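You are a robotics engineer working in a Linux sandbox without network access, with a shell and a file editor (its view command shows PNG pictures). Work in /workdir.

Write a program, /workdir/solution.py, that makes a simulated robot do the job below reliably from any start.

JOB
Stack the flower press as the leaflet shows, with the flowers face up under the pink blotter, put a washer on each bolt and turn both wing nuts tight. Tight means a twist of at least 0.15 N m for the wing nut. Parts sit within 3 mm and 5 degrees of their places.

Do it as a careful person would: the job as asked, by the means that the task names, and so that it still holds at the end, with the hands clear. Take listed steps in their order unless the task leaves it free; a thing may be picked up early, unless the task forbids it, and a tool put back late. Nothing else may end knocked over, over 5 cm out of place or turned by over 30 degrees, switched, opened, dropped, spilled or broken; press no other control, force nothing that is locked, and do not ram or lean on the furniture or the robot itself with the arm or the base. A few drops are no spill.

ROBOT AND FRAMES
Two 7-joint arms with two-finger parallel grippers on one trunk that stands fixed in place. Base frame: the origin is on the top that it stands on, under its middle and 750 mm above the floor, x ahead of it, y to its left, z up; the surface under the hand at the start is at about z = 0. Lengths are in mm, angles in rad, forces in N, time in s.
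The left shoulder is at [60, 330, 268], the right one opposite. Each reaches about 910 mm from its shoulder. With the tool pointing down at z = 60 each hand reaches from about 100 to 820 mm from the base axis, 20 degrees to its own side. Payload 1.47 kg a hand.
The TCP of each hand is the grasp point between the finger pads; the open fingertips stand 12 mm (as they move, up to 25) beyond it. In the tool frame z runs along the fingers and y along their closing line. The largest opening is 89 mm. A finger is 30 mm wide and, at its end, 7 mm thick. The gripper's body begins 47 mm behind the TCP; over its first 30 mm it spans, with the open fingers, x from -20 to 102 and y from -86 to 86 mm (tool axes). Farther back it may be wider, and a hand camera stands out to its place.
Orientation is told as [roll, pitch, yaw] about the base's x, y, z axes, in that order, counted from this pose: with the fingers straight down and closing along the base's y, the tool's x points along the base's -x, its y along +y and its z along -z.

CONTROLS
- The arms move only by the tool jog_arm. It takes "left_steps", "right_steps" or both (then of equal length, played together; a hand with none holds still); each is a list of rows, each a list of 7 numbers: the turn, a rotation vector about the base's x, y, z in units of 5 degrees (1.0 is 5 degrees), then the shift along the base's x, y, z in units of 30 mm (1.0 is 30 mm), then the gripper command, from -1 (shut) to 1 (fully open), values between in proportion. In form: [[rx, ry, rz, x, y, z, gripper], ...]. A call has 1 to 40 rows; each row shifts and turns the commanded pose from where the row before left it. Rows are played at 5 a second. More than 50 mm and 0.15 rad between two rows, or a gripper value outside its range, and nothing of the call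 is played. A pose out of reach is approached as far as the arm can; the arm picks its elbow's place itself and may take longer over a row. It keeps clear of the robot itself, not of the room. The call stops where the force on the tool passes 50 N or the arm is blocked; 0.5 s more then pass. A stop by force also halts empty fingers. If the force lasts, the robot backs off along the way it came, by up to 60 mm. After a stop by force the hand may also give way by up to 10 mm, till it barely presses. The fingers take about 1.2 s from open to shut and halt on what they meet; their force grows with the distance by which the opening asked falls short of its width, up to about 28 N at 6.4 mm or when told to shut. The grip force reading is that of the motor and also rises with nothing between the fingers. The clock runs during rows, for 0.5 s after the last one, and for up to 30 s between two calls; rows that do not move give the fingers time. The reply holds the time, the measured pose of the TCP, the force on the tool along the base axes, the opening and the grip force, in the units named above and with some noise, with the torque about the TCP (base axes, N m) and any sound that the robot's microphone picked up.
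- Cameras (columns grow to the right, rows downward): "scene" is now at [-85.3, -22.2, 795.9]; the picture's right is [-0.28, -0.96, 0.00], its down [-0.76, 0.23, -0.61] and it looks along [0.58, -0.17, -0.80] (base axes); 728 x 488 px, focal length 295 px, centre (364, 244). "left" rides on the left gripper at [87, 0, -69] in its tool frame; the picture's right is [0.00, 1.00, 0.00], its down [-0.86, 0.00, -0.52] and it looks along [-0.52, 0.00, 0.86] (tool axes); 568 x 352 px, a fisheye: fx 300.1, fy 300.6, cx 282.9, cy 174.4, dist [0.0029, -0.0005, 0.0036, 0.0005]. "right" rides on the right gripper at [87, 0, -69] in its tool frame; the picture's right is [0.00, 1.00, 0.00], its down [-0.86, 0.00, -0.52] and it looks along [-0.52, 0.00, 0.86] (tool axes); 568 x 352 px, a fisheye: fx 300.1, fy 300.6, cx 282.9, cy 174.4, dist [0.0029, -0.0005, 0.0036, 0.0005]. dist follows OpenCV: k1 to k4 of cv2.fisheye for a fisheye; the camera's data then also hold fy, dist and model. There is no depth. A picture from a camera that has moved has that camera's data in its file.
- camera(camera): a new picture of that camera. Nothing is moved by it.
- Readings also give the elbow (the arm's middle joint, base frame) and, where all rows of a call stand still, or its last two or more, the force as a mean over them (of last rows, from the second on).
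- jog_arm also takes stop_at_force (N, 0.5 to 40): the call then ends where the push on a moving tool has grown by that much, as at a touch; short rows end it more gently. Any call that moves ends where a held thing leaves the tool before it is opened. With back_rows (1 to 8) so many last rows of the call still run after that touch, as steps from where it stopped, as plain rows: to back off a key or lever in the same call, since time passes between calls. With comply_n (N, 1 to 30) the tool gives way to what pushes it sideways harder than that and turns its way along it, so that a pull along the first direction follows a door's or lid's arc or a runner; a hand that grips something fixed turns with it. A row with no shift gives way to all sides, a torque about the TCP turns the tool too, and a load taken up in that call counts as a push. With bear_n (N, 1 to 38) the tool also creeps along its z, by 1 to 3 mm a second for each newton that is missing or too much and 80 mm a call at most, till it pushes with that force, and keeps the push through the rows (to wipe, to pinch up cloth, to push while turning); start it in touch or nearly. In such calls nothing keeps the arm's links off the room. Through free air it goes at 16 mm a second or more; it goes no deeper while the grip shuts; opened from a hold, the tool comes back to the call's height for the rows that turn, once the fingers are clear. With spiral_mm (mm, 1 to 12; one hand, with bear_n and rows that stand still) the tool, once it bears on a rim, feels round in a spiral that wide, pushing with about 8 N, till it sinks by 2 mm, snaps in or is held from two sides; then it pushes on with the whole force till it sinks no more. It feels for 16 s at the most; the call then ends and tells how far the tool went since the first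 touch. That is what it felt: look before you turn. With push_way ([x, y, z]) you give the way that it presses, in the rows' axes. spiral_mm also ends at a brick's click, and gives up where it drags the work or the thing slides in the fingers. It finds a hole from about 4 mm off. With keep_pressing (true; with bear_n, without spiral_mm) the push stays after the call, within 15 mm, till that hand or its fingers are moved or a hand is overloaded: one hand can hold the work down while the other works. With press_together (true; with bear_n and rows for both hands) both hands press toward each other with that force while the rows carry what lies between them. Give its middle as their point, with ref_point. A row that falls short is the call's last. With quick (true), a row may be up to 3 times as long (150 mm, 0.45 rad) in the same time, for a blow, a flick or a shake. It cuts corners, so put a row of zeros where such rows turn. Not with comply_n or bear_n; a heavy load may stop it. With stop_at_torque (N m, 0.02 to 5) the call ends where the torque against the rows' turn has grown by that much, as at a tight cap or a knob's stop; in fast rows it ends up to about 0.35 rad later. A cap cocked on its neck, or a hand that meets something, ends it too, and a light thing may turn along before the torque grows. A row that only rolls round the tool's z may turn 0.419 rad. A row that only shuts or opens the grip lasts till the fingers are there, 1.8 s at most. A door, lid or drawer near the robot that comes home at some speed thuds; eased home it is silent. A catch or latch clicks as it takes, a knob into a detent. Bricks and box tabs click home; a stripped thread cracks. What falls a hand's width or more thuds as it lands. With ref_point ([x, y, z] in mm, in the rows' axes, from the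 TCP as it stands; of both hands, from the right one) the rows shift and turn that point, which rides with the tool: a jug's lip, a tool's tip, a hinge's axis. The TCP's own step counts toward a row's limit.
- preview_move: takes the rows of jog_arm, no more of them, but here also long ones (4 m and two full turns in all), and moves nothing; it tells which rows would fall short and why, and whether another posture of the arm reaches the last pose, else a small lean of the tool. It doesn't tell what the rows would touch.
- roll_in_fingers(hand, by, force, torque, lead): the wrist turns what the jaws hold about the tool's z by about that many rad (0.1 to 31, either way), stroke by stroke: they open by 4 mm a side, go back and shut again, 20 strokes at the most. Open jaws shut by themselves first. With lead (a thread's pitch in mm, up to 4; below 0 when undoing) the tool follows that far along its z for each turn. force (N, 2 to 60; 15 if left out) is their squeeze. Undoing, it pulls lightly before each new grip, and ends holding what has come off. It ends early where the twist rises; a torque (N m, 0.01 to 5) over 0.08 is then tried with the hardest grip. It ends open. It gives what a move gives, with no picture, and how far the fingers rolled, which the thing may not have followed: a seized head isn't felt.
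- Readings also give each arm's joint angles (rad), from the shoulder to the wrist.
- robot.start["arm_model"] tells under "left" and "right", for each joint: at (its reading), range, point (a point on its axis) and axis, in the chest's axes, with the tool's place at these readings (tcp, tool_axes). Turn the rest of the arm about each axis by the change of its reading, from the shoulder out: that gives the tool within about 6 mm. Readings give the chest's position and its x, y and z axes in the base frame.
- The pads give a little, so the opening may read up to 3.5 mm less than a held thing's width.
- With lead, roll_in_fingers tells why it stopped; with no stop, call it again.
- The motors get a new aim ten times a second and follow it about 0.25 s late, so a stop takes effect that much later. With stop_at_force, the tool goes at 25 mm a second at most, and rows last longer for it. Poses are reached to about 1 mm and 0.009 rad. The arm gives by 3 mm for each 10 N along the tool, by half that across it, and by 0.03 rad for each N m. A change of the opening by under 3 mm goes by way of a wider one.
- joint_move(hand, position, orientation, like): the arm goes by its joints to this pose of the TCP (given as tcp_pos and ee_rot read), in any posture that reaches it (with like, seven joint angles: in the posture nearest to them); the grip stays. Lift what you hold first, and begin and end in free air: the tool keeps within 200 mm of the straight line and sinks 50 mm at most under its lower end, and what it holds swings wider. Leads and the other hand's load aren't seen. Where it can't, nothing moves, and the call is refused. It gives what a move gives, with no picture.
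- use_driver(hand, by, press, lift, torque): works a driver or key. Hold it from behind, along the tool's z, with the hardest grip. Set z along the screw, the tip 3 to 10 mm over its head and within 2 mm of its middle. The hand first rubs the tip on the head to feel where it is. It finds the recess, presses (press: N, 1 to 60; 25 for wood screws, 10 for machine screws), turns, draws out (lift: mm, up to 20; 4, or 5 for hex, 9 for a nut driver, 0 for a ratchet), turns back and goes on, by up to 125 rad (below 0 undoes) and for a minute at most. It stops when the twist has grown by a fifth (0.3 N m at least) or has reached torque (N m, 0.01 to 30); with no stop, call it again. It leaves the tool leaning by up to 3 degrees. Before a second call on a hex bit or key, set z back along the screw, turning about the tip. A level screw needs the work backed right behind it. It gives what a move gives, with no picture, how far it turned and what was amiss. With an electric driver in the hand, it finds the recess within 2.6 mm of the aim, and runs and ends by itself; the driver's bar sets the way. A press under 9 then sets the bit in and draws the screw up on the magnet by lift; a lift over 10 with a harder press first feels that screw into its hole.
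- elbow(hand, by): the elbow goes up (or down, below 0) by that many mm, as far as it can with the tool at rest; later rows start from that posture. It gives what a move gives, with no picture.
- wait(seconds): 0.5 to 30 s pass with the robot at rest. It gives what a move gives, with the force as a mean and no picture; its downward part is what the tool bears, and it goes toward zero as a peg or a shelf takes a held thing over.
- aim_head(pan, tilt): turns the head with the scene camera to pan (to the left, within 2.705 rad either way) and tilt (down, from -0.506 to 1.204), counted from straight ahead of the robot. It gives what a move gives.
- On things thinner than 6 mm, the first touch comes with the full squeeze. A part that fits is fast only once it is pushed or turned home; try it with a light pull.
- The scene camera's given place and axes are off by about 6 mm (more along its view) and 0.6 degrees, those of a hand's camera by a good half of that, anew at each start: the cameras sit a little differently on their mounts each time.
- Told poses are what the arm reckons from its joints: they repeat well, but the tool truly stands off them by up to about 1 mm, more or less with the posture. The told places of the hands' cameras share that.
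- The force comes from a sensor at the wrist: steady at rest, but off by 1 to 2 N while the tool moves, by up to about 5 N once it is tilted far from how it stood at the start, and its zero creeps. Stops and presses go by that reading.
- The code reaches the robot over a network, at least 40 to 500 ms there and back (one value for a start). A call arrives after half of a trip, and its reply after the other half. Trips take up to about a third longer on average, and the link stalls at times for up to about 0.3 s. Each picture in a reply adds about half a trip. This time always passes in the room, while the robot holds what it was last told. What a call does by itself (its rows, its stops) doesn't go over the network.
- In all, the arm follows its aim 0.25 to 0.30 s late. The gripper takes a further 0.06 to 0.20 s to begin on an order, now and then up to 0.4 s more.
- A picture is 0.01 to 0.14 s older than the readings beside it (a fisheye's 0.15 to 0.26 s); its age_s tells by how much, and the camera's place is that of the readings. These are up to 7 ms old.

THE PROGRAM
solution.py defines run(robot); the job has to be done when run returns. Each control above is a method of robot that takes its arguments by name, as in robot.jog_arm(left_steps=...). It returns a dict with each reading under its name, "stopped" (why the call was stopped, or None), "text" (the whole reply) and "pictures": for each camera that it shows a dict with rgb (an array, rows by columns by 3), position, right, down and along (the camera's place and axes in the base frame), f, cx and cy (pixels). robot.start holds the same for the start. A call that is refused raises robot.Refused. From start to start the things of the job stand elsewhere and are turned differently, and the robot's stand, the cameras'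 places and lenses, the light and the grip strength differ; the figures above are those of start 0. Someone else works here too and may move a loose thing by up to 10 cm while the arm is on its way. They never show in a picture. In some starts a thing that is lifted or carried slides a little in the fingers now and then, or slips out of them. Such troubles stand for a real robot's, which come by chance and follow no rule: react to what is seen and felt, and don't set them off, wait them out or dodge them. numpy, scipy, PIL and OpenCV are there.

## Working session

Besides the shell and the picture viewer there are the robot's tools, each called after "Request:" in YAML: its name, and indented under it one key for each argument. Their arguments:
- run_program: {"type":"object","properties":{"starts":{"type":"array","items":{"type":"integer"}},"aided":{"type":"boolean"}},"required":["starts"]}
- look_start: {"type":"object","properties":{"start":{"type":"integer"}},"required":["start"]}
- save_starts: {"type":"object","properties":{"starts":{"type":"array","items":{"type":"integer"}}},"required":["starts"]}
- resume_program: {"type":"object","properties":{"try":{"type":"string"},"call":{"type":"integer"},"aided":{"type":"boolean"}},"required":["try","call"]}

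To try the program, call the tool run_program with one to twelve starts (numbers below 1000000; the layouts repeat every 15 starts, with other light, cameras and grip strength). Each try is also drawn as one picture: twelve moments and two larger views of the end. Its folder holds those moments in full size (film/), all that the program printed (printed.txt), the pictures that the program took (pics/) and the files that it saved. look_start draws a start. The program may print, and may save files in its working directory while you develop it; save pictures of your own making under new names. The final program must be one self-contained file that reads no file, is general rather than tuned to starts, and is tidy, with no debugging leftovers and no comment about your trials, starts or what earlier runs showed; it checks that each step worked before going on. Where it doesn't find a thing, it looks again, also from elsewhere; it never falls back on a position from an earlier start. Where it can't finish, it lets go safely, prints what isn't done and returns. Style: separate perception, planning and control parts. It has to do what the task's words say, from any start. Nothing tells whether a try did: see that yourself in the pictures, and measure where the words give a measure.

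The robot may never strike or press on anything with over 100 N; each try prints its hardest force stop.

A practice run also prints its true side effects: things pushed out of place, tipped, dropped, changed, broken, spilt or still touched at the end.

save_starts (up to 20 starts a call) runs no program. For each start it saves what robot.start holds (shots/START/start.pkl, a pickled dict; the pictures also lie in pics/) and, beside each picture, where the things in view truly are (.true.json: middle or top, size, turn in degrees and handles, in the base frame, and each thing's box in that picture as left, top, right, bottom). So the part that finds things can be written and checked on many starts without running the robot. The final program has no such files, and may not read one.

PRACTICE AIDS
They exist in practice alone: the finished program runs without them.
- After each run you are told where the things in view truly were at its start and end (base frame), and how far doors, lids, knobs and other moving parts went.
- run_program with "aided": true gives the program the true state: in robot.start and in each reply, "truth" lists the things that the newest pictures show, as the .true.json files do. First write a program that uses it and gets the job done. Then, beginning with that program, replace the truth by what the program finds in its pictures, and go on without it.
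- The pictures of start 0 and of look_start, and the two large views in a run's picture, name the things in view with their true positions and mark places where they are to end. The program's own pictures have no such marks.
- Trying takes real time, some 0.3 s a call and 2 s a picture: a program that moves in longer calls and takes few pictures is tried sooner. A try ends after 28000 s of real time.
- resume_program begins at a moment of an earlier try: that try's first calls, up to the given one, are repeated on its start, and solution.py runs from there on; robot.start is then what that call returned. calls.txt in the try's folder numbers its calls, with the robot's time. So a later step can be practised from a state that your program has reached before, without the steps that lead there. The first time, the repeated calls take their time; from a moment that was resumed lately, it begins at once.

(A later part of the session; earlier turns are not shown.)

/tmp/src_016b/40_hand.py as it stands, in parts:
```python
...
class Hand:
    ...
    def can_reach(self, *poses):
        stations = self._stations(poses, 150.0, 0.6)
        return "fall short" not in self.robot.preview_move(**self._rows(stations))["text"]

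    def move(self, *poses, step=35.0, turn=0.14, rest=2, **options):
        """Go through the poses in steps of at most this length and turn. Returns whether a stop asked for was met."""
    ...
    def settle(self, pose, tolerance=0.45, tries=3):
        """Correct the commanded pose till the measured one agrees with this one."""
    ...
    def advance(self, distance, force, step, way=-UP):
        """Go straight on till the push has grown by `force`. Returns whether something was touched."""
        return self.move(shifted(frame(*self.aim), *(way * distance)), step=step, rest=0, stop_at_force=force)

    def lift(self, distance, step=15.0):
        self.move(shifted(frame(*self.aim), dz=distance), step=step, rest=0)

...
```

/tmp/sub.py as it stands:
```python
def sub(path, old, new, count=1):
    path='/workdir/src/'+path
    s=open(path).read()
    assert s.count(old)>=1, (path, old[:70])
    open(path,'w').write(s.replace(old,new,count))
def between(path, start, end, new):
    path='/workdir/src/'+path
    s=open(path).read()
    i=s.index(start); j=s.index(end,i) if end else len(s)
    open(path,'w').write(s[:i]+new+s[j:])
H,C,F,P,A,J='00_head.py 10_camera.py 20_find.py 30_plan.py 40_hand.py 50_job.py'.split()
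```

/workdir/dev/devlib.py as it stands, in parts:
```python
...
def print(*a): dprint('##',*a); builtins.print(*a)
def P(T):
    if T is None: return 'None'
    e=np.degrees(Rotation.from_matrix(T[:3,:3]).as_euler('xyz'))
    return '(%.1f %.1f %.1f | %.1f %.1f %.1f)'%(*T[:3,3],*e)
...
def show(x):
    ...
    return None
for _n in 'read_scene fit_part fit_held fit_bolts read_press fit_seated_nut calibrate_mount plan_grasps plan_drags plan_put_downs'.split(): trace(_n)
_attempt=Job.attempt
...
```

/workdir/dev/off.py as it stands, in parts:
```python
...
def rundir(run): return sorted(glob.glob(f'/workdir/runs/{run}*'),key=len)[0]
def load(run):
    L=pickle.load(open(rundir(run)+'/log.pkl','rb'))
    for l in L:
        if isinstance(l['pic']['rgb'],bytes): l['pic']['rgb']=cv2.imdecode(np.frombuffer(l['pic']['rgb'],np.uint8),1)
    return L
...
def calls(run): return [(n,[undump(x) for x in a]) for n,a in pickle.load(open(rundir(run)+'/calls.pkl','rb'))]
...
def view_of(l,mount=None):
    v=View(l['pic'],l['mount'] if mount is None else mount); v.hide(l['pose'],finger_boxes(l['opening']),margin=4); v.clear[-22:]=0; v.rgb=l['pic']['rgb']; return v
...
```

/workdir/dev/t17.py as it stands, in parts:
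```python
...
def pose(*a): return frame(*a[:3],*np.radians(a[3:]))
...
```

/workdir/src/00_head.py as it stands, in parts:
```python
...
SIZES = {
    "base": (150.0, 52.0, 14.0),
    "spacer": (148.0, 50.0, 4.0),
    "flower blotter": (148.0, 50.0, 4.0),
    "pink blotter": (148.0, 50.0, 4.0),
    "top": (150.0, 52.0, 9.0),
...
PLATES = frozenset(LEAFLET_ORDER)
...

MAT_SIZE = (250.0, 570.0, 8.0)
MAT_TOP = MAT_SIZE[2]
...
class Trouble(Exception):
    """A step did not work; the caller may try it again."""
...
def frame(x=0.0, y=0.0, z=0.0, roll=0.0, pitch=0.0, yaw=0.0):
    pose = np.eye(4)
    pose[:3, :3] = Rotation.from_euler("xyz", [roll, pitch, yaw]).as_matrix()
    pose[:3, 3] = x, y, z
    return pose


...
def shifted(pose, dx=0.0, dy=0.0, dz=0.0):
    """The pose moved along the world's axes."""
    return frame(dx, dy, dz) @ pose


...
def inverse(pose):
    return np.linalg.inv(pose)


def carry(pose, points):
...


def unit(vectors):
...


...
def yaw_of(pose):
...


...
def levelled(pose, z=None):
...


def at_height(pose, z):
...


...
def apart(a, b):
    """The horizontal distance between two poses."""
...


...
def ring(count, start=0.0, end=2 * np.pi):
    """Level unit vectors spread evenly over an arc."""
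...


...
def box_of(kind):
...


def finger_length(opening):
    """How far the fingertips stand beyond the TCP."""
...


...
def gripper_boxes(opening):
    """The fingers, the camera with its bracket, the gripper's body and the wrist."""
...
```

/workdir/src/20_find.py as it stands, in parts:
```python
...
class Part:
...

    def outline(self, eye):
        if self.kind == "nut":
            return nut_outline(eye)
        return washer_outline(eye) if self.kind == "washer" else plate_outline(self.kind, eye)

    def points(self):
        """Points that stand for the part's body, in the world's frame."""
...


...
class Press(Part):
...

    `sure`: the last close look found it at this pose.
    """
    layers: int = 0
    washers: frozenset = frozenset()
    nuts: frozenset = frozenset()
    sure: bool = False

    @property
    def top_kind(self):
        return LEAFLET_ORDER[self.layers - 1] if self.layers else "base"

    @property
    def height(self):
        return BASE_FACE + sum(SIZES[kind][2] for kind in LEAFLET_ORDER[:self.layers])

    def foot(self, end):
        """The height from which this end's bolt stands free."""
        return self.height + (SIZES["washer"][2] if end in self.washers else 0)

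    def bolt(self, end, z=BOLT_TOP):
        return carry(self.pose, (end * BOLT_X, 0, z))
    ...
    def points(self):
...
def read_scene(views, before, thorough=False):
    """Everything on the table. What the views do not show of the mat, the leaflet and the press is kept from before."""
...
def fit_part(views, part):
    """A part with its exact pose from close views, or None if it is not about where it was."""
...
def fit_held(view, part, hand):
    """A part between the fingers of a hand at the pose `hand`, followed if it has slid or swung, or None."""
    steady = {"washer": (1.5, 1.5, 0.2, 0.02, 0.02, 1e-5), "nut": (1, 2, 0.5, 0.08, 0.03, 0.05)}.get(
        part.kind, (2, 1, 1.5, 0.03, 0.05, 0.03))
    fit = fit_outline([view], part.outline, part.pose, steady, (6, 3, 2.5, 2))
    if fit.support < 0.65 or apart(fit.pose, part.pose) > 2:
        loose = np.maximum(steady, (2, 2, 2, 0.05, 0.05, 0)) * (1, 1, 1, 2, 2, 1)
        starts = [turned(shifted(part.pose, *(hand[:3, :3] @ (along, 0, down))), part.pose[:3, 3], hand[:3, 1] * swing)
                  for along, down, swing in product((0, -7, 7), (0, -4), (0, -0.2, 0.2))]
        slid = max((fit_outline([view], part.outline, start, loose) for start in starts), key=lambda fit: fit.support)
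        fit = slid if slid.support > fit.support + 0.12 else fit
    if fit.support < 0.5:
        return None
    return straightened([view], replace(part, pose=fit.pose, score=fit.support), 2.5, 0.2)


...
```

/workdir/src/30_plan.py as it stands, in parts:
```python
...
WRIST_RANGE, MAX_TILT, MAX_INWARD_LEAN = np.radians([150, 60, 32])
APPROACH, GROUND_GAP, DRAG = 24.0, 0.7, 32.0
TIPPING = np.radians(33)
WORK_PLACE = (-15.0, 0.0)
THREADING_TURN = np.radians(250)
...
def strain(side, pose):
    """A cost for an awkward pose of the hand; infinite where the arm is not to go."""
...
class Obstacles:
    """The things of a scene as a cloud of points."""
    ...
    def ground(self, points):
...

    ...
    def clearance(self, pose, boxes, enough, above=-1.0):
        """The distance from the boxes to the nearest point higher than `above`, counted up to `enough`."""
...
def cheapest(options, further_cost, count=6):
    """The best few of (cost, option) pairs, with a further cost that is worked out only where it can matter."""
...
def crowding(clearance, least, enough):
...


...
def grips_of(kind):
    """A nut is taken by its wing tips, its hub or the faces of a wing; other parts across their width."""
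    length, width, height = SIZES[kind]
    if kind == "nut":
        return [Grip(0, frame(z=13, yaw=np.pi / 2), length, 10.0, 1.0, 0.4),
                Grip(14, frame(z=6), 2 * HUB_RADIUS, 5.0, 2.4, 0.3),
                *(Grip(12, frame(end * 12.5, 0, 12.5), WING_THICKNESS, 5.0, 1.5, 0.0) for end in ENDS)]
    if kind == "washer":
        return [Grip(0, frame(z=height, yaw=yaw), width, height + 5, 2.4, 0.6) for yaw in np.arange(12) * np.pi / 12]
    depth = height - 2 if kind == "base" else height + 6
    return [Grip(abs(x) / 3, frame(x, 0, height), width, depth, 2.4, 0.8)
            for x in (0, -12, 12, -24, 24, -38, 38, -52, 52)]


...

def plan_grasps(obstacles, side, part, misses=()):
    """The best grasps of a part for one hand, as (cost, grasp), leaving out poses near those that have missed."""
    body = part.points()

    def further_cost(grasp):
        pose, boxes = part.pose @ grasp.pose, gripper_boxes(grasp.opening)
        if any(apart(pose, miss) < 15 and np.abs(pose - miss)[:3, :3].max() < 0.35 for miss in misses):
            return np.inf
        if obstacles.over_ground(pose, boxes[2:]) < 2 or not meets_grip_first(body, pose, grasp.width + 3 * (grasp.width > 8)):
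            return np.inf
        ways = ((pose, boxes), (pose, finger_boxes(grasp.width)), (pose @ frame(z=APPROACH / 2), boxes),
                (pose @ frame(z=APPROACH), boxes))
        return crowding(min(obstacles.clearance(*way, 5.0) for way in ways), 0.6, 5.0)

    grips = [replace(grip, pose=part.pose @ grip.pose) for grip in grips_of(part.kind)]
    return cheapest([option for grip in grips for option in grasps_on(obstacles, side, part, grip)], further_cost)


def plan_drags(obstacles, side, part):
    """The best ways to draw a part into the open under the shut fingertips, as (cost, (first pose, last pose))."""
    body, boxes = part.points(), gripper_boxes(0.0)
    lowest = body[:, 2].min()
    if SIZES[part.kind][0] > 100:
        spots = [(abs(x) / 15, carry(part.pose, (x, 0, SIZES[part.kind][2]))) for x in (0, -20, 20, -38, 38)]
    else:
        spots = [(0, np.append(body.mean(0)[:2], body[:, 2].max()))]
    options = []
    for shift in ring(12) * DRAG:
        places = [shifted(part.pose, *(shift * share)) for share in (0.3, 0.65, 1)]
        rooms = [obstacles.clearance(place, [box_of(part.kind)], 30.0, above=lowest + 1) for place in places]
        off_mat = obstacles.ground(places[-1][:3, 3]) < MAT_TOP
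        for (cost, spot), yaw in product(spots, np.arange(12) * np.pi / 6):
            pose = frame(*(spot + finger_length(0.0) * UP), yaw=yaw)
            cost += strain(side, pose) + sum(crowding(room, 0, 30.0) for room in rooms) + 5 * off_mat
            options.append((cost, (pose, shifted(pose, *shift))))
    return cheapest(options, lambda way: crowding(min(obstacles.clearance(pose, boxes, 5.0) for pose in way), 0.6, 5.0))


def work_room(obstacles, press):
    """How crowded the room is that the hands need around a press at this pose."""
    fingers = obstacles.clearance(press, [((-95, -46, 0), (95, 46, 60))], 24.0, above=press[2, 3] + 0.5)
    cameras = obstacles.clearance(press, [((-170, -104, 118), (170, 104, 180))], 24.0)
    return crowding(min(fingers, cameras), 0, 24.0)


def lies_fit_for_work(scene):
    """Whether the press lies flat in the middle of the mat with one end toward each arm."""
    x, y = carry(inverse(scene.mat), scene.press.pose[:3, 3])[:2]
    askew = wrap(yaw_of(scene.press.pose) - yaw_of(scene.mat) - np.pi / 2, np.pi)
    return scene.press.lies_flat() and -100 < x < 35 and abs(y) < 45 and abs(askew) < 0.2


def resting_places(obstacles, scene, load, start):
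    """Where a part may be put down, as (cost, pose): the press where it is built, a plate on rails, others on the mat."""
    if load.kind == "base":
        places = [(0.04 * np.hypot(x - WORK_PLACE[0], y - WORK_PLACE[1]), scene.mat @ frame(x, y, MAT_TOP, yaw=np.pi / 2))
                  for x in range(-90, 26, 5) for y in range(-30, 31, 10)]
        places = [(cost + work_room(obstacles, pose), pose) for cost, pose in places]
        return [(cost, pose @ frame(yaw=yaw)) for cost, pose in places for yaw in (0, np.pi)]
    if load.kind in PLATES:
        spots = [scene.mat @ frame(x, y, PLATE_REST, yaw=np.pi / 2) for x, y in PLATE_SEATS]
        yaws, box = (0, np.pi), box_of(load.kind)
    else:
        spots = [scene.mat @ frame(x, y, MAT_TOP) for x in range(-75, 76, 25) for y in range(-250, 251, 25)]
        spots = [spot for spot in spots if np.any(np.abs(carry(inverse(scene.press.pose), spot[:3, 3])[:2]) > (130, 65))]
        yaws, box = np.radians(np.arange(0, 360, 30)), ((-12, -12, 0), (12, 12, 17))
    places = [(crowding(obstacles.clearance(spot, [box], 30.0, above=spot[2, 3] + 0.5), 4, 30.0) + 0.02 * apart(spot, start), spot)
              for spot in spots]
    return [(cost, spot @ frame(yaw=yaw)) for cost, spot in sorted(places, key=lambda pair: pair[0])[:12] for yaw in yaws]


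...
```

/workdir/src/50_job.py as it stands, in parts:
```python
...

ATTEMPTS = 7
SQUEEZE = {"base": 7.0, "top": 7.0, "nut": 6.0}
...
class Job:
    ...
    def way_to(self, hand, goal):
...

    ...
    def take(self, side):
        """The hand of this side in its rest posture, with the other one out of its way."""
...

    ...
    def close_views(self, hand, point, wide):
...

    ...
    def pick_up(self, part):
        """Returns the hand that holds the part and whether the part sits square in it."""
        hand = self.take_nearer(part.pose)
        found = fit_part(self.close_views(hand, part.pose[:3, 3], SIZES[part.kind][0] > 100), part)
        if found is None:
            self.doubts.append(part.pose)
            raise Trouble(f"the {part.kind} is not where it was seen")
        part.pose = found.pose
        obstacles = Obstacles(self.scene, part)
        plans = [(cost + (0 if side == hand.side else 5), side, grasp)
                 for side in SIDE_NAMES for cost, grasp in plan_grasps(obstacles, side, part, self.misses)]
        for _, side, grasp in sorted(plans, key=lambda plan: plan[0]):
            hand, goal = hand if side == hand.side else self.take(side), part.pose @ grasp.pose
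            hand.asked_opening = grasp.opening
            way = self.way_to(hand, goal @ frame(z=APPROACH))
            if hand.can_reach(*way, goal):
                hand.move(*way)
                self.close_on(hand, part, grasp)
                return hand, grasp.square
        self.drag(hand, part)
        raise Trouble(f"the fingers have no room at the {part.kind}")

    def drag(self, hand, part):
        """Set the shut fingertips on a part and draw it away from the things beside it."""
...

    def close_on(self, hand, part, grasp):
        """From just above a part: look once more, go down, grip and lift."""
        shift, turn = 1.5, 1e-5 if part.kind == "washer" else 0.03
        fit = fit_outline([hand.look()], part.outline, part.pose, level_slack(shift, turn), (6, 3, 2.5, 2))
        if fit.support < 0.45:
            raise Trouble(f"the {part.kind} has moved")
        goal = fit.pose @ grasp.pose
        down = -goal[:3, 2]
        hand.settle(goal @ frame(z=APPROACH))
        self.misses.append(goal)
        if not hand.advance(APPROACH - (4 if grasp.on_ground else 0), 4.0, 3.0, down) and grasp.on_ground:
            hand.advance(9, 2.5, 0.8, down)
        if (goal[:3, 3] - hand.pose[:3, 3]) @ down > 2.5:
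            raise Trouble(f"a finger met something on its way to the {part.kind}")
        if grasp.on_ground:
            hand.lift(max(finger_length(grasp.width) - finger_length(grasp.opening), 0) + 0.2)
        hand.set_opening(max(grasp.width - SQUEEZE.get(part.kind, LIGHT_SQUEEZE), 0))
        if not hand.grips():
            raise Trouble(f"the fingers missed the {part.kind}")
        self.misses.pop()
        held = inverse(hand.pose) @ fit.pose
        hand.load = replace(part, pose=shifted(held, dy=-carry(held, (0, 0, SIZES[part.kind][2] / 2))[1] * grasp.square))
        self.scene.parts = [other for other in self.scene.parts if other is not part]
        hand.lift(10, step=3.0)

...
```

```bash
cd /workdir && cat > dev/gs.sh <<'EOF'
#!/bin/sh
# usage: gs.sh run pattern nlines -> only the grasp story
awk -v p="$2" 'f||$0~p{f=1;print}' /workdir/runs/$1/out.txt | grep "^##\|DROP\|fit_part\|plan_grasps\|close_on'\]\|'close_on', \|drag'\|push'\|plan_push\|fit_held\|put_down\|=====" | grep -v "   pic \|'settle'\|plan_grasps #[0-9]* \[\]" | sed "s/ J1 [-0-9]* ey [-0-9]*//; s/'//g; s/ Tz[-0-9.]*//; s/ cpu .*//; s/stopped in row.*left the tool.*/LEFT/; s/stopped in row.*/STOP/; s/{stop_at_force: /{/; s/\], \[[0-9].*//; s/Trouble with [^:]*://" | cut -c1-${4:-140} | awk '/plan_grasps/{if(pg){pg=0;next};pg=1;print;next}{pg=0;print}' | head -${3:-40}
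EOF
chmod +x dev/gs.sh; echo 38; dev/gs.sh 017_start38 "DROP spacer" 28; echo 32; dev/gs.sh 017_start32 "DROP pink" 60 | tail -n 14;  echo 43; dev/gs.sh 017_start43 "= layer 2" 32
```

```text
38
  DROP spacer (420.4 -37.4 94.5 | 0.0 -0.2 -90.0)
##  TEST the spacer was let fall.
 > fit_part #15 spacer (413.9 -30.4 20.0 | -27.7 0.4 95.7) s0.98
 > plan_grasps #16 [[26.80, grasp (0.0 -6.0 15.4 | 27.7 0.0 0.2) w44 o63 g0 sq0
   . 230 r n8 (412.9 -29.2 36.1 | 0.0 -0.8 -83.9) w63.2/63.0 F[0.1, -0.8, 0.0] [advance, close_on] {4.0}  
   . 233 r n2 (412.6 -28.8 37.6 | -0.1 -0.7 -83.8) w40.8/39.8 F[-0.2, -0.7, 2.8] [set_opening, close_on]  LEFT
##  the right hand was LEFT
 > fit_part #20 spacer (409.6 -30.7 19.0 | -24.7 0.5 96.9) s0.98
 > plan_grasps #21 [[26.16, grasp (0.0 -5.4 15.7 | 24.7 0.0 0.2) w45 o63 g0 sq0
   . 288 r n8 (408.7 -30.4 35.1 | 0.3 0.4 97.0) w62.8/63.0 F[-0.2, -0.9, 0.1] [advance, close_on] {4.0}  
   . 289 r n2 (409.4 -30.0 36.6 | 0.2 0.3 97.1) w42.0/40.9 F[0.3, -1.2, 2.7] [set_opening, close_on]   
##  the fingers missed the spacer.
 > fit_part #25 spacer (406.8 -30.6 19.4 | -25.0 0.7 100.1) s0.99
 > plan_grasps #26 [[37.75, grasp (-8.1 -5.8 16.4 | -28.5 27.7 166.2) w45 o63 g0 sq0
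   . 348 r n8 (406.7 -38.2 37.3 | 0.1 29.9 -79.9) w62.8/63.0 F[-0.3, -1.1, 0.1] [advance, close_on] {4.0}  
   . 350 r n2 (406.8 -38.5 37.4 | 0.1 29.9 -79.4) w46.4/40.8 F[-0.4, -0.7, 0.0] [set_opening, close_on]   
   . 352 r n4 (406.9 -39.0 47.3 | 0.1 29.9 -79.4) w46.4/40.8 F[-0.1, -0.7, -0.2] [lift, close_on]   
 > fit_held #28 spacer (405.8 -30.9 55.7 | -26.5 0.2 101.3) s0.86
 > plan_put_downs #29 [[8.13, (375.4 -131.0 49.3 | -19.4 18.2 -101.2)
   . 358 r n18 (375.2 -131.2 59.5 | -19.4 17.9 -101.4) w46.4/40.8 F[-0.4, -0.5, -0.1] [put_down, fetch]   
   . 361 r n10 (375.5 -131.3 47.9 | -19.4 17.9 -101.3) w46.4/40.8 F[0.0, -0.7, -0.4] [advance, put_down] {3.0}  
   . 364 r n4 (382.2 -139.5 69.7 | -19.3 17.9 -101.3) w56.0/56.4 F[-0.2, -0.5, -0.3] [put_down, fetch]   
 > fit_part #30 spacer (366.0 -127.5 16.2 | -0.0 0.0 87.1) s0.91
 > plan_grasps #31 [[3.80, grasp (0.0 0.0 19.9 | -0.0 0.0 -0.0) w50 o63 g0 sq1
   . 385 r n8 (366.3 -127.3 36.2 | 0.4 -0.2 -92.9) w63.6/63.0 F[0.0, -0.7, 0.0] [advance, close_on] {4.0}  
   . 387 r n2 (366.3 -127.3 36.4 | 0.4 -0.2 -92.9) w50.0/45.5 F[0.0, -0.7, 0.3] [set_opening, close_on]   
   . 388 r n4 (366.2 -127.4 46.3 | 0.4 -0.2 -92.9) w50.0/45.5 F[0.0, -0.7, -0.4] [lift, close_on]   
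 > fit_held #33 spacer (365.4 -126.7 50.8 | 0.0 0.0 86.8) s0.90
32
   . 528 l n10 (487.2 30.9 53.5 | 0.2 -0.3 90.2) w0.0/0.0 F[0.1, 0.4, 0.3] [advance, drag] {2.5} STOP
   . 531 l n11 (494.6 61.6 46.8 | -0.0 0.1 90.2) w0.0/0.0 F[0.4, -0.5, 1.4] [drag, pick_up] {bear_n: 4}  
##  the fingers have no room at the pink blotter.
 > fit_part #60 pink blotter (484.5 32.9 22.3 | 34.2 0.1 94.4) s0.99
 > plan_grasps #61 [[37.13, grasp (24.0 7.2 14.7 | -34.2 -0.2 -0.0) w41 o63 g0 sq0
   . 591 l n8 (484.2 57.5 38.1 | -0.2 -0.4 94.1) w62.9/63.0 F[-0.1, 0.2, -0.2] [advance, close_on] {4.0}  
   . 592 l n2 (484.5 57.0 39.2 | -0.4 -0.4 94.5) w37.2/36.9 F[-0.2, 0.0, 1.8] [set_opening, close_on]   
##  the fingers missed the pink blotter.
 > fit_part #66 pink blotter (489.9 33.2 20.3 | 30.1 -0.0 94.3) s0.99
 > plan_grasps #67 [[37.14, grasp (24.0 6.5 15.2 | 30.1 -0.0 180.0) w43 o63 g0 sq0
   . 718 l n8 (489.7 57.5 36.7 | -0.1 -0.2 -86.1) w63.6/63.0 F[0.0, 0.1, -0.4] [advance, close_on] {4.0}  
   . 719 l n2 (490.1 57.3 38.3 | 0.1 -0.3 -86.1) w39.1/38.8 F[0.0, 0.2, 2.2] [set_opening, close_on]   
##  the fingers missed the pink blotter.
## Not done: layer 3, the pink blotter; layer 4, the spacer; layer 5, the top; the left washer; the right washer; starting the left nut; sta
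43
===== layer 2, the flower blotter t 308.2 real 344
 > fit_part #28 flower blotter (365.1 205.4 16.2 | -0.0 0.0 89.8) s1.00
 > plan_grasps #29 [[0.73, grasp (-0.0 0.0 16.9 | -0.0 0.0 -0.0) w50 o63 g0 sq1
   . 326 l n8 (365.8 205.5 33.0 | -0.3 -0.3 90.1) w62.5/63.0 F[0.2, -0.2, 0.1] [advance, close_on] {4.0}  
   . 328 l n2 (365.8 205.6 33.0 | -0.3 -0.3 90.2) w50.0/45.5 F[0.0, -0.5, 0.2] [set_opening, close_on]   
   . 330 l n4 (365.5 205.8 43.2 | -0.3 -0.3 90.1) w50.0/45.5 F[0.1, 0.4, -0.5] [lift, close_on]   
 > fit_held #31 flower blotter (366.5 205.1 51.2 | -0.0 -0.0 90.1) s0.88
 > fit_held #32 flower blotter (352.9 -2.8 71.0 | 0.0 -0.0 90.0) s0.93
 > fit_held #33 flower blotter (443.6 121.2 70.8 | 0.0 -0.0 89.9) s0.92
##  the flower blotter slipped out of the fingers.
 > fit_part #37 flower blotter (430.1 60.4 23.4 | 20.4 -5.0 102.6) s1.00
 > plan_grasps #38 [[35.80, grasp (-36.3 0.0 22.5 | 0.0 5.4 0.0) w50 o63 g1 sq0
   . 389 l n7 (446.6 25.4 45.3 | 20.4 -0.3 104.3) w63.2/63.0 F[-1.4, -0.3, -0.2] [advance, close_on] {4.0}  
   . 391 l n12 (444.4 25.0 40.1 | 20.4 -0.3 104.3) w63.2/63.0 F[-1.6, -0.6, 0.6] [advance, close_on] {2.5} STOP
   . 392 l n1 (444.5 25.4 42.5 | 20.4 -0.3 104.3) w63.2/63.0 F[-1.6, -0.4, -0.2] [lift, close_on]   
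   . 394 l n2 (445.3 25.4 44.1 | 20.5 -0.3 104.3) w50.0/45.5 F[-2.0, 0.2, 2.3] [set_opening, close_on]   
   . 395 l n4 (444.8 25.2 52.6 | 20.4 -0.3 104.3) w50.0/45.5 F[-1.7, -0.2, -0.8] [lift, close_on]   
 > fit_held #40 flower blotter (428.8 61.1 57.3 | 19.5 -4.3 102.0) s0.92
 > plan_put_downs #41 [[3.98, (365.5 169.7 41.0 | 1.1 4.6 90.6)
   . 398 l n14 (414.1 82.3 108.4 | 12.6 1.7 99.1) w44.8/45.5 F[-1.0, 0.3, -0.1] [put_down, fetch]  LEFT
##  the flower blotter slipped out of the fingers.
 > fit_part #44 flower blotter (423.3 99.3 21.9 | 32.6 -0.3 111.1) s0.94
 > plan_grasps #45 [[54.90, grasp (24.0 10.2 19.9 | -32.6 -0.0 0.2) w42 o63 g0 sq0
   . 457 l n8 (416.1 122.2 45.0 | 0.0 -0.1 111.4) w62.5/63.0 F[0.5, 0.2, -0.4] [advance, close_on] {4.0}  
   . 458 l n2 (416.1 122.1 45.1 | 0.0 -0.1 111.4) w37.6/37.6 F[0.3, 0.1, -0.1] [set_opening, close_on]   
##  the fingers missed the flower blotter.
 > fit_part #49 flower blotter (427.3 100.3 20.5 | 29.5 -0.0 109.5) s0.92
   . 509 l n9 (429.4 101.5 58.4 | -0.1 -0.1 149.9) w0.0/0.0 F[0.3, -0.1, -0.2] [drag, pick_up]   
   . 511 l n10 (429.3 101.5 51.5 | -0.1 -0.1 149.9) w0.0/0.0 F[0.2, -0.1, 0.5] [advance, drag] {2.5} STOP
   . 514 l n11 (459.8 109.4 39.2 | -0.1 -0.1 149.9) w0.0/0.0 F[0.6, 0.0, -0.3] [drag, pick_up] {bear_n: 4}  
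##  the fingers have no room at the flower blotter.
 > fit_part #55 flower blotter (428.8 100.2 20.0 | 28.2 0.0 111.1) s0.93
```

```bash
cd /workdir && cat dev/slides.py | head -30; python dev/slides.py 015 016 017 2>&1 | cut -c1-220 | head -40; for r in 31 42; do dev/gs.sh 017_start$r "DROP base" 9 | tail -n 4; done
```

```text
import sys,re,glob,numpy as np
from scipy.spatial.transform import Rotation as R
def T(s):
    v=[float(x) for x in s.replace('|',' ').split()]; M=np.eye(4); M[:3,3]=v[:3]; M[:3,:3]=R.from_euler('xyz',v[3:],degrees=True).as_matrix(); return M
for f in sorted(sum([glob.glob(f'/workdir/runs/{r}*/out.txt') for r in sys.argv[1:]],[])):
    hand=None; last=None; print(f)
    for l in open(f):
        m=re.match(r'   \. (\d+) (\w) n\d+ \(([^)]*)\)',l)
        if m:
            hand=T(m[3]); t=m[1]
            if 'close_on' in l: last=None
            if 'left the tool' in l: print('   ',t,'LEFT',re.search(r"\['.*?\]",l)[0], 'last',None if last is None else np.round(last[:3,3],1))
        m=re.match(r' > fit_held #(\d+) ([a-z ]+) \(([^)]*)\) s(\S+)',l)
        if m:
            H=np.linalg.inv(hand)@T(m[3])
            if last is not None:
                d=H[:3,3]-last[:3,3]; a=np.degrees(R.from_matrix(H[:3,:3]@last[:3,:3].T).as_rotvec())
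                if np.linalg.norm(d)>1.5 or np.linalg.norm(a)>3: print('   ',t,m[2],'slid',np.round(d,1),np.round(a,1),m[4],'#'+m[1])
            last=H
        if 'fit_held' in l and 'None' in l: print('   ',t,l.strip())
/workdir/runs/015_start1/out.txt
    336 LEFT ['lift', 'fetch'] last None
/workdir/runs/015_start3/out.txt
/workdir/runs/016_start0/out.txt
    260 spacer slid [ 0.1 -0.3 -7. ] [-0.1  0.3 -0.1] 0.86 #18
    263 LEFT ['thread', 'lay_on_stack'] last [ -0.2  -0.1 -24.8]
    404 spacer slid [ 6.8 -0.9  0.2] [0.2 1.8 0.3] 0.60 #37
    410 spacer slid [-6.9  0.5 -0.7] [-0.5 -1.5 -0.4] 0.80 #39
/workdir/runs/016_start10/out.txt
/workdir/runs/016_start13/out.txt
/workdir/runs/016_start2/out.txt
/workdir/runs/016_start4/out.txt
    401 top slid [-0.3 -0.1 -3.9] [-1.  -0.4  0.2] 0.72 #50
    638 LEFT ['travel', 'sight_bolts'] last [ -0.8   0.2 -26.9]
/workdir/runs/016_start7/out.txt
/workdir/runs/017_start30/out.txt
/workdir/runs/017_start31/out.txt
    200 LEFT ['put_down', 'place_base'] last None
/workdir/runs/017_start32/out.txt
/workdir/runs/017_start33/out.txt
    386 flower blotter slid [-0.1  1.  -2.4] [ 0.2 -4.1  1. ] 0.72 #41
    388 flower blotter slid [ 0.2 -0.6 -2. ] [-0.1 -0.6 -0.4] 0.69 #43
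    390 flower blotter slid [-0.1 -0.4 -2.1] [ 0.   1.9 -0.6] 0.94 #44
/workdir/runs/017_start34/out.txt
/workdir/runs/017_start35/out.txt
    160 spacer slid [ 0.1  1.  -1.6] [-0.1 -2.   0.6] 0.65 #13
/workdir/runs/017_start36/out.txt
    265 spacer slid [ 0.5  0.7 -3.8] [ 0.  -2.6  0.4] 0.70 #18
    269 spacer slid [-0.2 -0.9 -2.2] [-0.3  1.8 -0.5] 0.85 #20
/workdir/runs/017_start37/out.txt
/workdir/runs/017_start38/out.txt
    233 LEFT ['set_opening', 'close_on'] last None
    580 LEFT ['travel', 'sight_bolts'] last [ -0.9   0.5 -23.2]
/workdir/runs/017_start40/out.txt
/workdir/runs/017_start42/out.txt
    197 LEFT ['put_down', 'place_base'] last None
    310 spacer slid [ 0.2  0.1 -5.9] [-0.2 -0.1  0.1] 0.86 #27
    750 LEFT ['lift', 'close_on'] last None
/workdir/runs/017_start43/out.txt
    200 LEFT ['lift', 'let_go'] last None
   . 193 l n8 (408.9 57.4 32.5 | -0.4 -0.1 147.4) w64.7/65.0 F[0.2, -0.5, 0.2] [advance, close_on] {4.0}  
   . 195 l n2 (409.0 57.3 32.6 | -0.4 -0.1 147.4) w51.9/45.0 F[0.6, -0.9, 0.1] [set_opening, close_on]   
   . 197 l n4 (408.5 56.7 42.4 | -0.4 -0.1 147.4) w51.9/45.0 F[0.1, -0.7, -1.2] [lift, close_on]   
 > plan_put_downs #14 [[0.47, (433.9 59.1 32.9 | -0.4 -0.1 89.7)
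   . 188 l n9 (414.4 129.7 32.0 | -0.1 -0.3 -133.8) w65.2/65.0 F[-0.7, -0.4, 0.2] [advance, close_on] {4.0}  
   . 190 l n2 (414.5 129.6 32.4 | -0.1 -0.3 -133.6) w51.9/45.0 F[-0.9, -0.3, 0.0] [set_opening, close_on]   
   . 191 l n4 (413.8 129.7 42.3 | -0.1 -0.3 -133.6) w51.9/45.0 F[-0.5, -0.4, -1.1] [lift, close_on]   
 > plan_put_downs #14 [[2.04, (413.2 98.0 32.5 | -0.1 -0.3 93.7)
```

```bash
cd /workdir && python - <<'EOF'
exec(open('/tmp/sub.py').read())
between(P,'def plan_drags(','def work_room(','''def outlook(obstacles, side, part, way, distance):
    """A cost for the place to which a push takes a part: how hard it is to grasp there, and what is in its way."""
    box, lowest = box_of(part.kind), part.points()[:, 2].min()
    places = [shifted(part.pose, *(way * distance * share)) for share in (0.35, 0.7, 1)]
    if part.is_board and part.pose[:3, 2] @ way > 0.15:
        places[-1] = levelled(places[-1], float(obstacles.ground(places[-1][:3, 3])))
    shrunk = np.add(box[0], 1.5), np.subtract(box[1], 1.5)
    blocked = sum(obstacles.clearance(place, [shrunk], 1.0, above=lowest + 1) == 0 for place in places)
    grasps = plan_grasps(obstacles, side, replace(part, pose=places[-1]))
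    room = obstacles.clearance(places[-1], [box], 30.0, above=lowest + 1)
    drops = obstacles.ground(places[-1][:3, 3]) < obstacles.ground(part.pose[:3, 3])
    if places[-1][0, 3] > TABLE_EDGE - 25:
        return np.inf
    return min([80] + [cost for cost, _ in grasps]) + crowding(room, 0, 30.0) + 25 * blocked + 15 * drops


def push_tracks(obstacles, side, part, way, distance):
    """Tracks on which the shut fingers, just above what is under them, meet a part: (cost, (first pose, last pose))."""
    track = frame(*part.points().mean(0)[:2], yaw=np.arctan2(way[1], way[0]))
    body, others = carry(inverse(track), part.points()), carry(inverse(track), obstacles.points)
    for quarters, aside, gap in product(range(4), (0, -6, 6, -12, 12, -20, 20, -35, 35), (2.5, 9)):
        half_length, half_width = FINGERTIPS[::-1] if quarters % 2 else FINGERTIPS
        met = body[np.abs(body[:, 1] - aside) < half_width - 2]
        if len(met) < 10:
            continue
        edge = met[:, 0].min()
        first = track @ frame(edge - gap - half_length, aside, yaw=quarters * np.pi / 2)
        last = shifted(first, *(way * (gap + distance)))
        under = ((np.abs(others[:, 1] - aside) < half_width + 1) & (others[:, 0] < edge + distance + 1)
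                 & (others[:, 0] > edge - gap - 2 * half_length - 1))
        floor = others[under, 2].max(initial=obstacles.ground(np.array([first[:3, 3], last[:3, 3]])).max())
        if met[met[:, 0] < edge + 5, 2].max() > floor + 2.5:
            first, last = (at_height(pose, floor + GROUND_GAP + finger_length(0.0)) for pose in (first, last))
            lever = max(abs(aside) + 6 - half_width, 0) / np.ptp(body[:, 1])
            yield strain(side, first) + 0.1 * abs(aside) + 80 * lever + 0.15 * distance, (first, last)


def plan_pushes(scene, side, part, misses):
    """The best pushes that bring a part to where it can be grasped, as (cost, (first pose, last pose))."""
    obstacles, everything, boxes = Obstacles(scene, part), Obstacles(scene), gripper_boxes(0.0)
    if part.is_board:
        ways = [sign * unit(part.pose[:3, axis] * (1, 1, 0)) for axis in (0, 1) for sign in (1, -1)]
    else:
        ways = ring(8, yaw_of(scene.press.pose) - np.pi / 8, yaw_of(scene.press.pose) + np.pi * 15 / 8)
    options = []
    for way, distance in product(ways, (28, 45, 62) if part.is_board else (30, 60, 100)):
        tracks = list(push_tracks(obstacles, side, part, way, distance))
        prospect = outlook(obstacles, side, part, way, distance) if tracks else np.inf
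        options += [(cost + prospect, track) for cost, track in tracks]

    def further_cost(track):
        first, last = track
        tips = first[2, 3] - finger_length(0.0)
        rooms = [everything.clearance(shifted(first, dz=up), boxes, 5.0, above=tips) for up in (0, 12, 24)]
        rooms += [obstacles.clearance(shifted(first, *shift), boxes, 5.0, above=tips)
                  for shift in np.linspace(0, last[:3, 3] - first[:3, 3], 5)]
        return crowding(min(rooms), 0.8, 5.0) + 25 * sum(is_near(first, miss) for miss in misses)

    return cheapest(options, further_cost)


''')
sub(P,"APPROACH, GROUND_GAP, DRAG = 24.0, 0.7, 32.0\n","APPROACH, GROUND_GAP, FINGERTIPS = 24.0, 0.7, (15.0, 7.0)\n")
sub(P,"        if any(apart(pose, miss) < 15 and np.abs(pose - miss)[:3, :3].max() < 0.35 for miss in misses):\n","        if any(is_near(pose, miss) for miss in misses):\n")
sub(P,"def plan_grasps(",'''def is_near(pose, other):
    return apart(pose, other) < 15 and np.abs(pose - other)[:3, :3].max() < 0.35


def plan_grasps(''')
sub(P,"length, 10.0, 1.0, 0.4)","length, 10.0, 1.0, 0.3)")
sub(P,"height + 5, 2.4, 0.6)","height + 5, 2.4, 0.5)")
sub(P,"width, depth, 2.4, 0.8)","width, depth, 2.4, 0.33)")
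sub(P,"WORK_PLACE = (-15.0, 0.0)","WORK_PLACE = (-30.0, 0.0)")
sub(P,"-100 < x < 35","-100 < x < -10")
sub(P,"range(-90, 26, 5)","range(-90, -14, 5)")
sub(H,"MAT_SIZE = (250.0","TABLE_EDGE = 640.0\nMAT_SIZE = (250.0")
sub(F,'''    def outline(self, eye):
        if self.kind == "nut":''','''    @property
    def is_board(self):
        return self.kind == "base" or self.kind in PLATES

    def outline(self, eye):
        if self.kind == "nut":''')
sub(F,"    if fit.support < 0.65 or apart(fit.pose, part.pose) > 2:","    if fit.support < 0.76 or apart(fit.pose, part.pose) > 2:")
sub(J,"self.close_views(hand, part.pose[:3, 3], SIZES[part.kind][0] > 100)","self.close_views(hand, part.pose[:3, 3], part.is_board)")
between(J,'        self.drag(hand, part)\n','    def close_on(','''        self.push(hand, part)
        raise Trouble(f"the fingers had no room at the {part.kind}")

    def push(self, hand, part):
        """Push a part with the shut fingers to where it can be grasped."""
        plans = [(cost + (0 if side == hand.side else 5), side, track)
                 for side in SIDE_NAMES for cost, track in plan_pushes(self.scene, side, part, self.misses)]
        for _, side, (first, last) in sorted(plans, key=lambda plan: plan[0]):
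            hand = hand if side == hand.side else self.take(side)
            hand.asked_opening = 0.0
            way = self.way_to(hand, shifted(first, dz=APPROACH))
            if not hand.can_reach(*way, first, last):
                continue
            self.misses.append(first)
            hand.move(*way)
            hand.settle(way[-1])
            touched = hand.advance(APPROACH - 3, 3.0, 3.0) or hand.advance(5, 2.0, 0.8)
            if hand.pose[2, 3] < first[2, 3] + 2.5:
                hand.lift(1.0 if touched else 2.0)
                shift = last[:3, 3] - first[:3, 3]
                hand.advance(np.linalg.norm(shift), 6.0, 3.0, unit(shift))
                hand.advance(2, 6.0, 2.0, -unit(shift))
            return

''')
sub(J,"ATTEMPTS = 7","ATTEMPTS = 12")
EOF
sed -i 's/plan_drags/plan_pushes/' dev/devlib.py
cat > dev/t18.py <<'EOF'
exec(open('/workdir/dev/off.py').read())
import time,re
# for each run: the first places where no grasp was found -> plan pushes
for run in sorted(sum([glob.glob(f'/workdir/runs/{r}*') for r in sys.argv[1:]],[])):
    run=run.split('/')[-1]; L=load(run); C=calls(run); txt=open(rundir(run)+'/out.txt').read(); done=[]
    for i,(n,a) in enumerate(C):
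        if n!='fit_part' or not i or C[i-1][0] not in('read_scene','read_press'): continue
        j=max(k for k in range(i) if C[k][0]=='read_scene')
        if i-j>2: continue
        p=a[1]
        if any(p.kind==k and apart(p.pose,q)<12 for k,q in done): continue
        done.append((p.kind,p.pose))
        m=re.search(r' > plan_grasps #%d \[(\[([\d.]+))?'%(i+1),txt)
        if not m or (m[2] and float(m[2])<10): continue
        sc=read_scene([view_of(L[k]) for k in C[j][1][0]],C[j][1][1])
        q=min([x for x in sc.parts+[sc.press] if x.kind==p.kind],key=lambda x:apart(x.pose,p.pose))
        f=fit_part([view_of(L[k]) for k in a[0]],q)
        if f is None: continue
        q.pose=f.pose; rel=inverse(sc.press.pose)@q.pose
        print(run[4:],i,q.kind,'L%d'%sc.press.layers,'rel',P(rel),'press mat-x %.0f'%carry(inverse(sc.mat),sc.press.pose[:3,3])[0])
        t=time.time(); g=sorted(sum([plan_grasps(Obstacles(sc,q),s,q) for s in (1,-1)],[]),key=lambda x:x[0])
        if g: print('      grasp %.0f'%g[0][0],show(g[0][1])); continue
        ps=sorted(sum([plan_pushes(sc,s,q,[]) for s in (1,-1)],[]),key=lambda x:x[0])
        if not ps: print('      NO PUSH')
        for c,(f,l) in ps[:1]: print('      push %.0f'%c,P(inverse(sc.press.pose)@f),np.round((inverse(sc.press.pose)@l)[:2,3]-(inverse(sc.press.pose)@f)[:2,3]),'%.1f s'%(time.time()-t))
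EOF
python dev/t18.py 017 2>&1 | cut -c1-150
```

```text
start30 24 flower blotter L1 rel (29.2 52.0 0.0 | -0.0 -0.0 0.8) press mat-x -16
      push 42 (-60.8 50.8 25.4 | 0.0 0.0 90.8) [71.  1.] 3.4 s
start30 30 flower blotter L1 rel (33.3 78.3 -0.3 | -0.0 -0.0 0.5) press mat-x -16
      grasp 23 grasp (-0.0 -0.0 23.9 | 0.0 0.0 180.0) w50 o63 g1 sq1
start30 113 nut L5 rel (-33.8 -34.2 9.0 | 118.9 -0.2 29.7) press mat-x -16
      push 111 (0.9 -51.2 25.4 | 0.0 -0.0 90.0) [-109.   -0.] 4.8 s
start31 29 spacer L0 rel (1.3 -39.5 8.7 | 19.4 0.7 -1.8) press mat-x -16
      push 85 (2.7 0.1 38.6 | 0.0 -0.0 178.0) [ -1. -37.] 1.1 s
start32 36 pink blotter L2 rel (65.8 -36.2 15.2 | 36.6 0.1 -0.7) press mat-x -15
      push 92 (86.4 -0.4 46.6 | 0.0 0.0 179.2) [ -1. -37.] 1.5 s
start33 22 spacer L0 rel (-147.3 42.0 8.7 | 3.4 -5.6 -0.0) press mat-x -14
      grasp 30 grasp (52.0 -0.0 16.9 | 0.0 0.0 -0.0) w50 o63 g0 sq0
Traceback (most recent call last):
  File "/workdir/dev/t18.py", line 16, in <module>
    q=min([x for x in sc.parts+[sc.press] if x.kind==p.kind],key=lambda x:apart(x.pose,p.pose))
ValueError: min() iterable argument is empty
```

```bash
cd /workdir && sed -i 's/sc=read_scene(\[view_of(L\[k\]) for k in C\[j\]\[1\]\[0\]\],C\[j\]\[1\]\[1\])/sc=read_scene([view_of(L[k]) for k in C[j][1][0][:4]],C[j][1][1])\n        if not any(x.kind==p.kind and apart(x.pose,p.pose)<20 for x in sc.parts+[sc.press]): print(run,"quick survey misses",show(p)); sc.parts.append(p)/' dev/t18.py && python dev/t18.py 017_start3[3-8] 017_start4 2>&1 | cut -c1-150; grep -h "read_scene" -A0 runs/017_*/out.txt | wc -l; grep -h "cpu" runs/017_*/out.txt | awk '{print $NF}' | sort -n | tail -n 12 | tr '\n' ' '
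```

```text
start33 22 spacer L0 rel (-147.3 42.0 8.7 | 3.4 -5.6 -0.0) press mat-x -14
      grasp 30 grasp (52.0 -0.0 16.9 | 0.0 0.0 -0.0) w50 o63 g0 sq0
017_start33 quick survey misses pink blotter (396.1 -21.2 21.5 | -30.8 -0.1 89.6) s0.92
start33 54 pink blotter L2 rel (18.1 42.7 13.4 | -31.1 -0.2 -1.5) press mat-x -10
      push 88 (16.8 -2.7 46.6 | -0.0 -0.0 88.4) [ 2. 71.] 1.3 s
start34 15 spacer L0 rel (5.2 -42.7 8.1 | 18.6 0.4 0.1) press mat-x -69
      push 75 (95.3 -37.1 38.6 | -0.0 0.0 90.1) [-54.  -0.] 41.2 s
start34 39 spacer L0 rel (-194.6 -155.1 8.4 | -0.0 -0.0 -0.2) press mat-x -70
      grasp 1 grasp (0.0 0.0 16.9 | 0.0 0.0 180.0) w50 o63 g0 sq1
start35 25 flower blotter L1 rel (13.7 46.8 9.2 | -22.4 0.9 -1.3) press mat-x -14
      push 25 (12.9 -0.4 42.6 | -0.0 0.0 89.0) [ 1. 37.] 1.2 s
start36 99 washer L5 rel (-61.2 13.0 38.7 | 0.0 -0.0 -87.8) press mat-x -14
      grasp 17 grasp (-0.0 0.0 26.1 | 0.0 0.0 180.0) w18 o31 g0 sq1
start37 25 flower blotter L1 rel (28.0 43.7 11.2 | -26.7 0.3 0.0) press mat-x -10
      push 15 (28.1 -2.7 42.6 | 0.0 -0.0 90.1) [-0. 37.] 1.2 s
start38 15 spacer L0 rel (-97.3 28.5 12.0 | -27.7 0.4 5.5) press mat-x -15
      push 83 (-99.5 -10.1 42.8 | -0.0 0.0 5.7) [-4. 37.] 1.8 s
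start38 45 flower blotter L1 rel (29.9 51.7 -0.0 | 0.0 0.0 -0.2) press mat-x -15
      push 42 (-60.1 52.0 25.4 | 0.0 -0.0 89.8) [71. -0.] 3.3 s
start38 51 flower blotter L1 rel (34.2 77.8 0.0 | 0.0 0.0 -0.3) press mat-x -15
      grasp 23 grasp (-0.0 0.0 23.6 | 0.0 0.0 180.0) w50 o63 g1 sq1
start38 58 flower blotter L1 rel (23.0 43.2 11.5 | -26.6 -0.1 0.6) press mat-x -9
      push 16 (23.3 4.9 42.6 | -0.0 0.0 -179.5) [-0. 37.] 1.3 s
start40 16 spacer L0 rel (4.9 -36.6 9.6 | 22.2 0.2 -1.0) press mat-x -5
      push 104 (-85.1 -35.7 38.6 | 0.0 0.0 89.0) [37. -1.] 1.6 s
017_start42 quick survey misses flower blotter (438.1 176.6 22.1 | 32.7 -0.2 108.6) s0.84
start42 40 flower blotter L1 rel (75.9 -30.7 14.7 | 34.5 0.1 15.2) press mat-x -56
      push 127 (98.0 21.6 36.7 | -0.0 0.0 105.2) [ 14. -52.] 1.8 s
start42 71 flower blotter L1 rel (70.5 -41.0 11.4 | 26.6 -0.0 19.5) press mat-x -60
      push 103 (24.8 -16.5 42.6 | -0.0 -0.0 19.5) [ 18. -51.] 1.5 s
start43 37 flower blotter L1 rel (49.0 -31.8 15.4 | 20.4 -5.0 13.2) press mat-x -54
      grasp 36 grasp (-36.3 0.0 22.5 | 0.0 5.4 0.0) w50 o63 g1 sq0
start43 44 flower blotter L1 rel (87.0 -26.9 13.9 | 32.6 -0.3 20.6) press mat-x -54
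      push 105 (-4.3 -62.5 25.4 | -0.0 -0.0 20.6) [35. 13.] 1.8 s
245
11.8 12.1 12.1 68.0 73.9 76.8 78.4 78.7 80.8 81.9 88.3 92.2 
```

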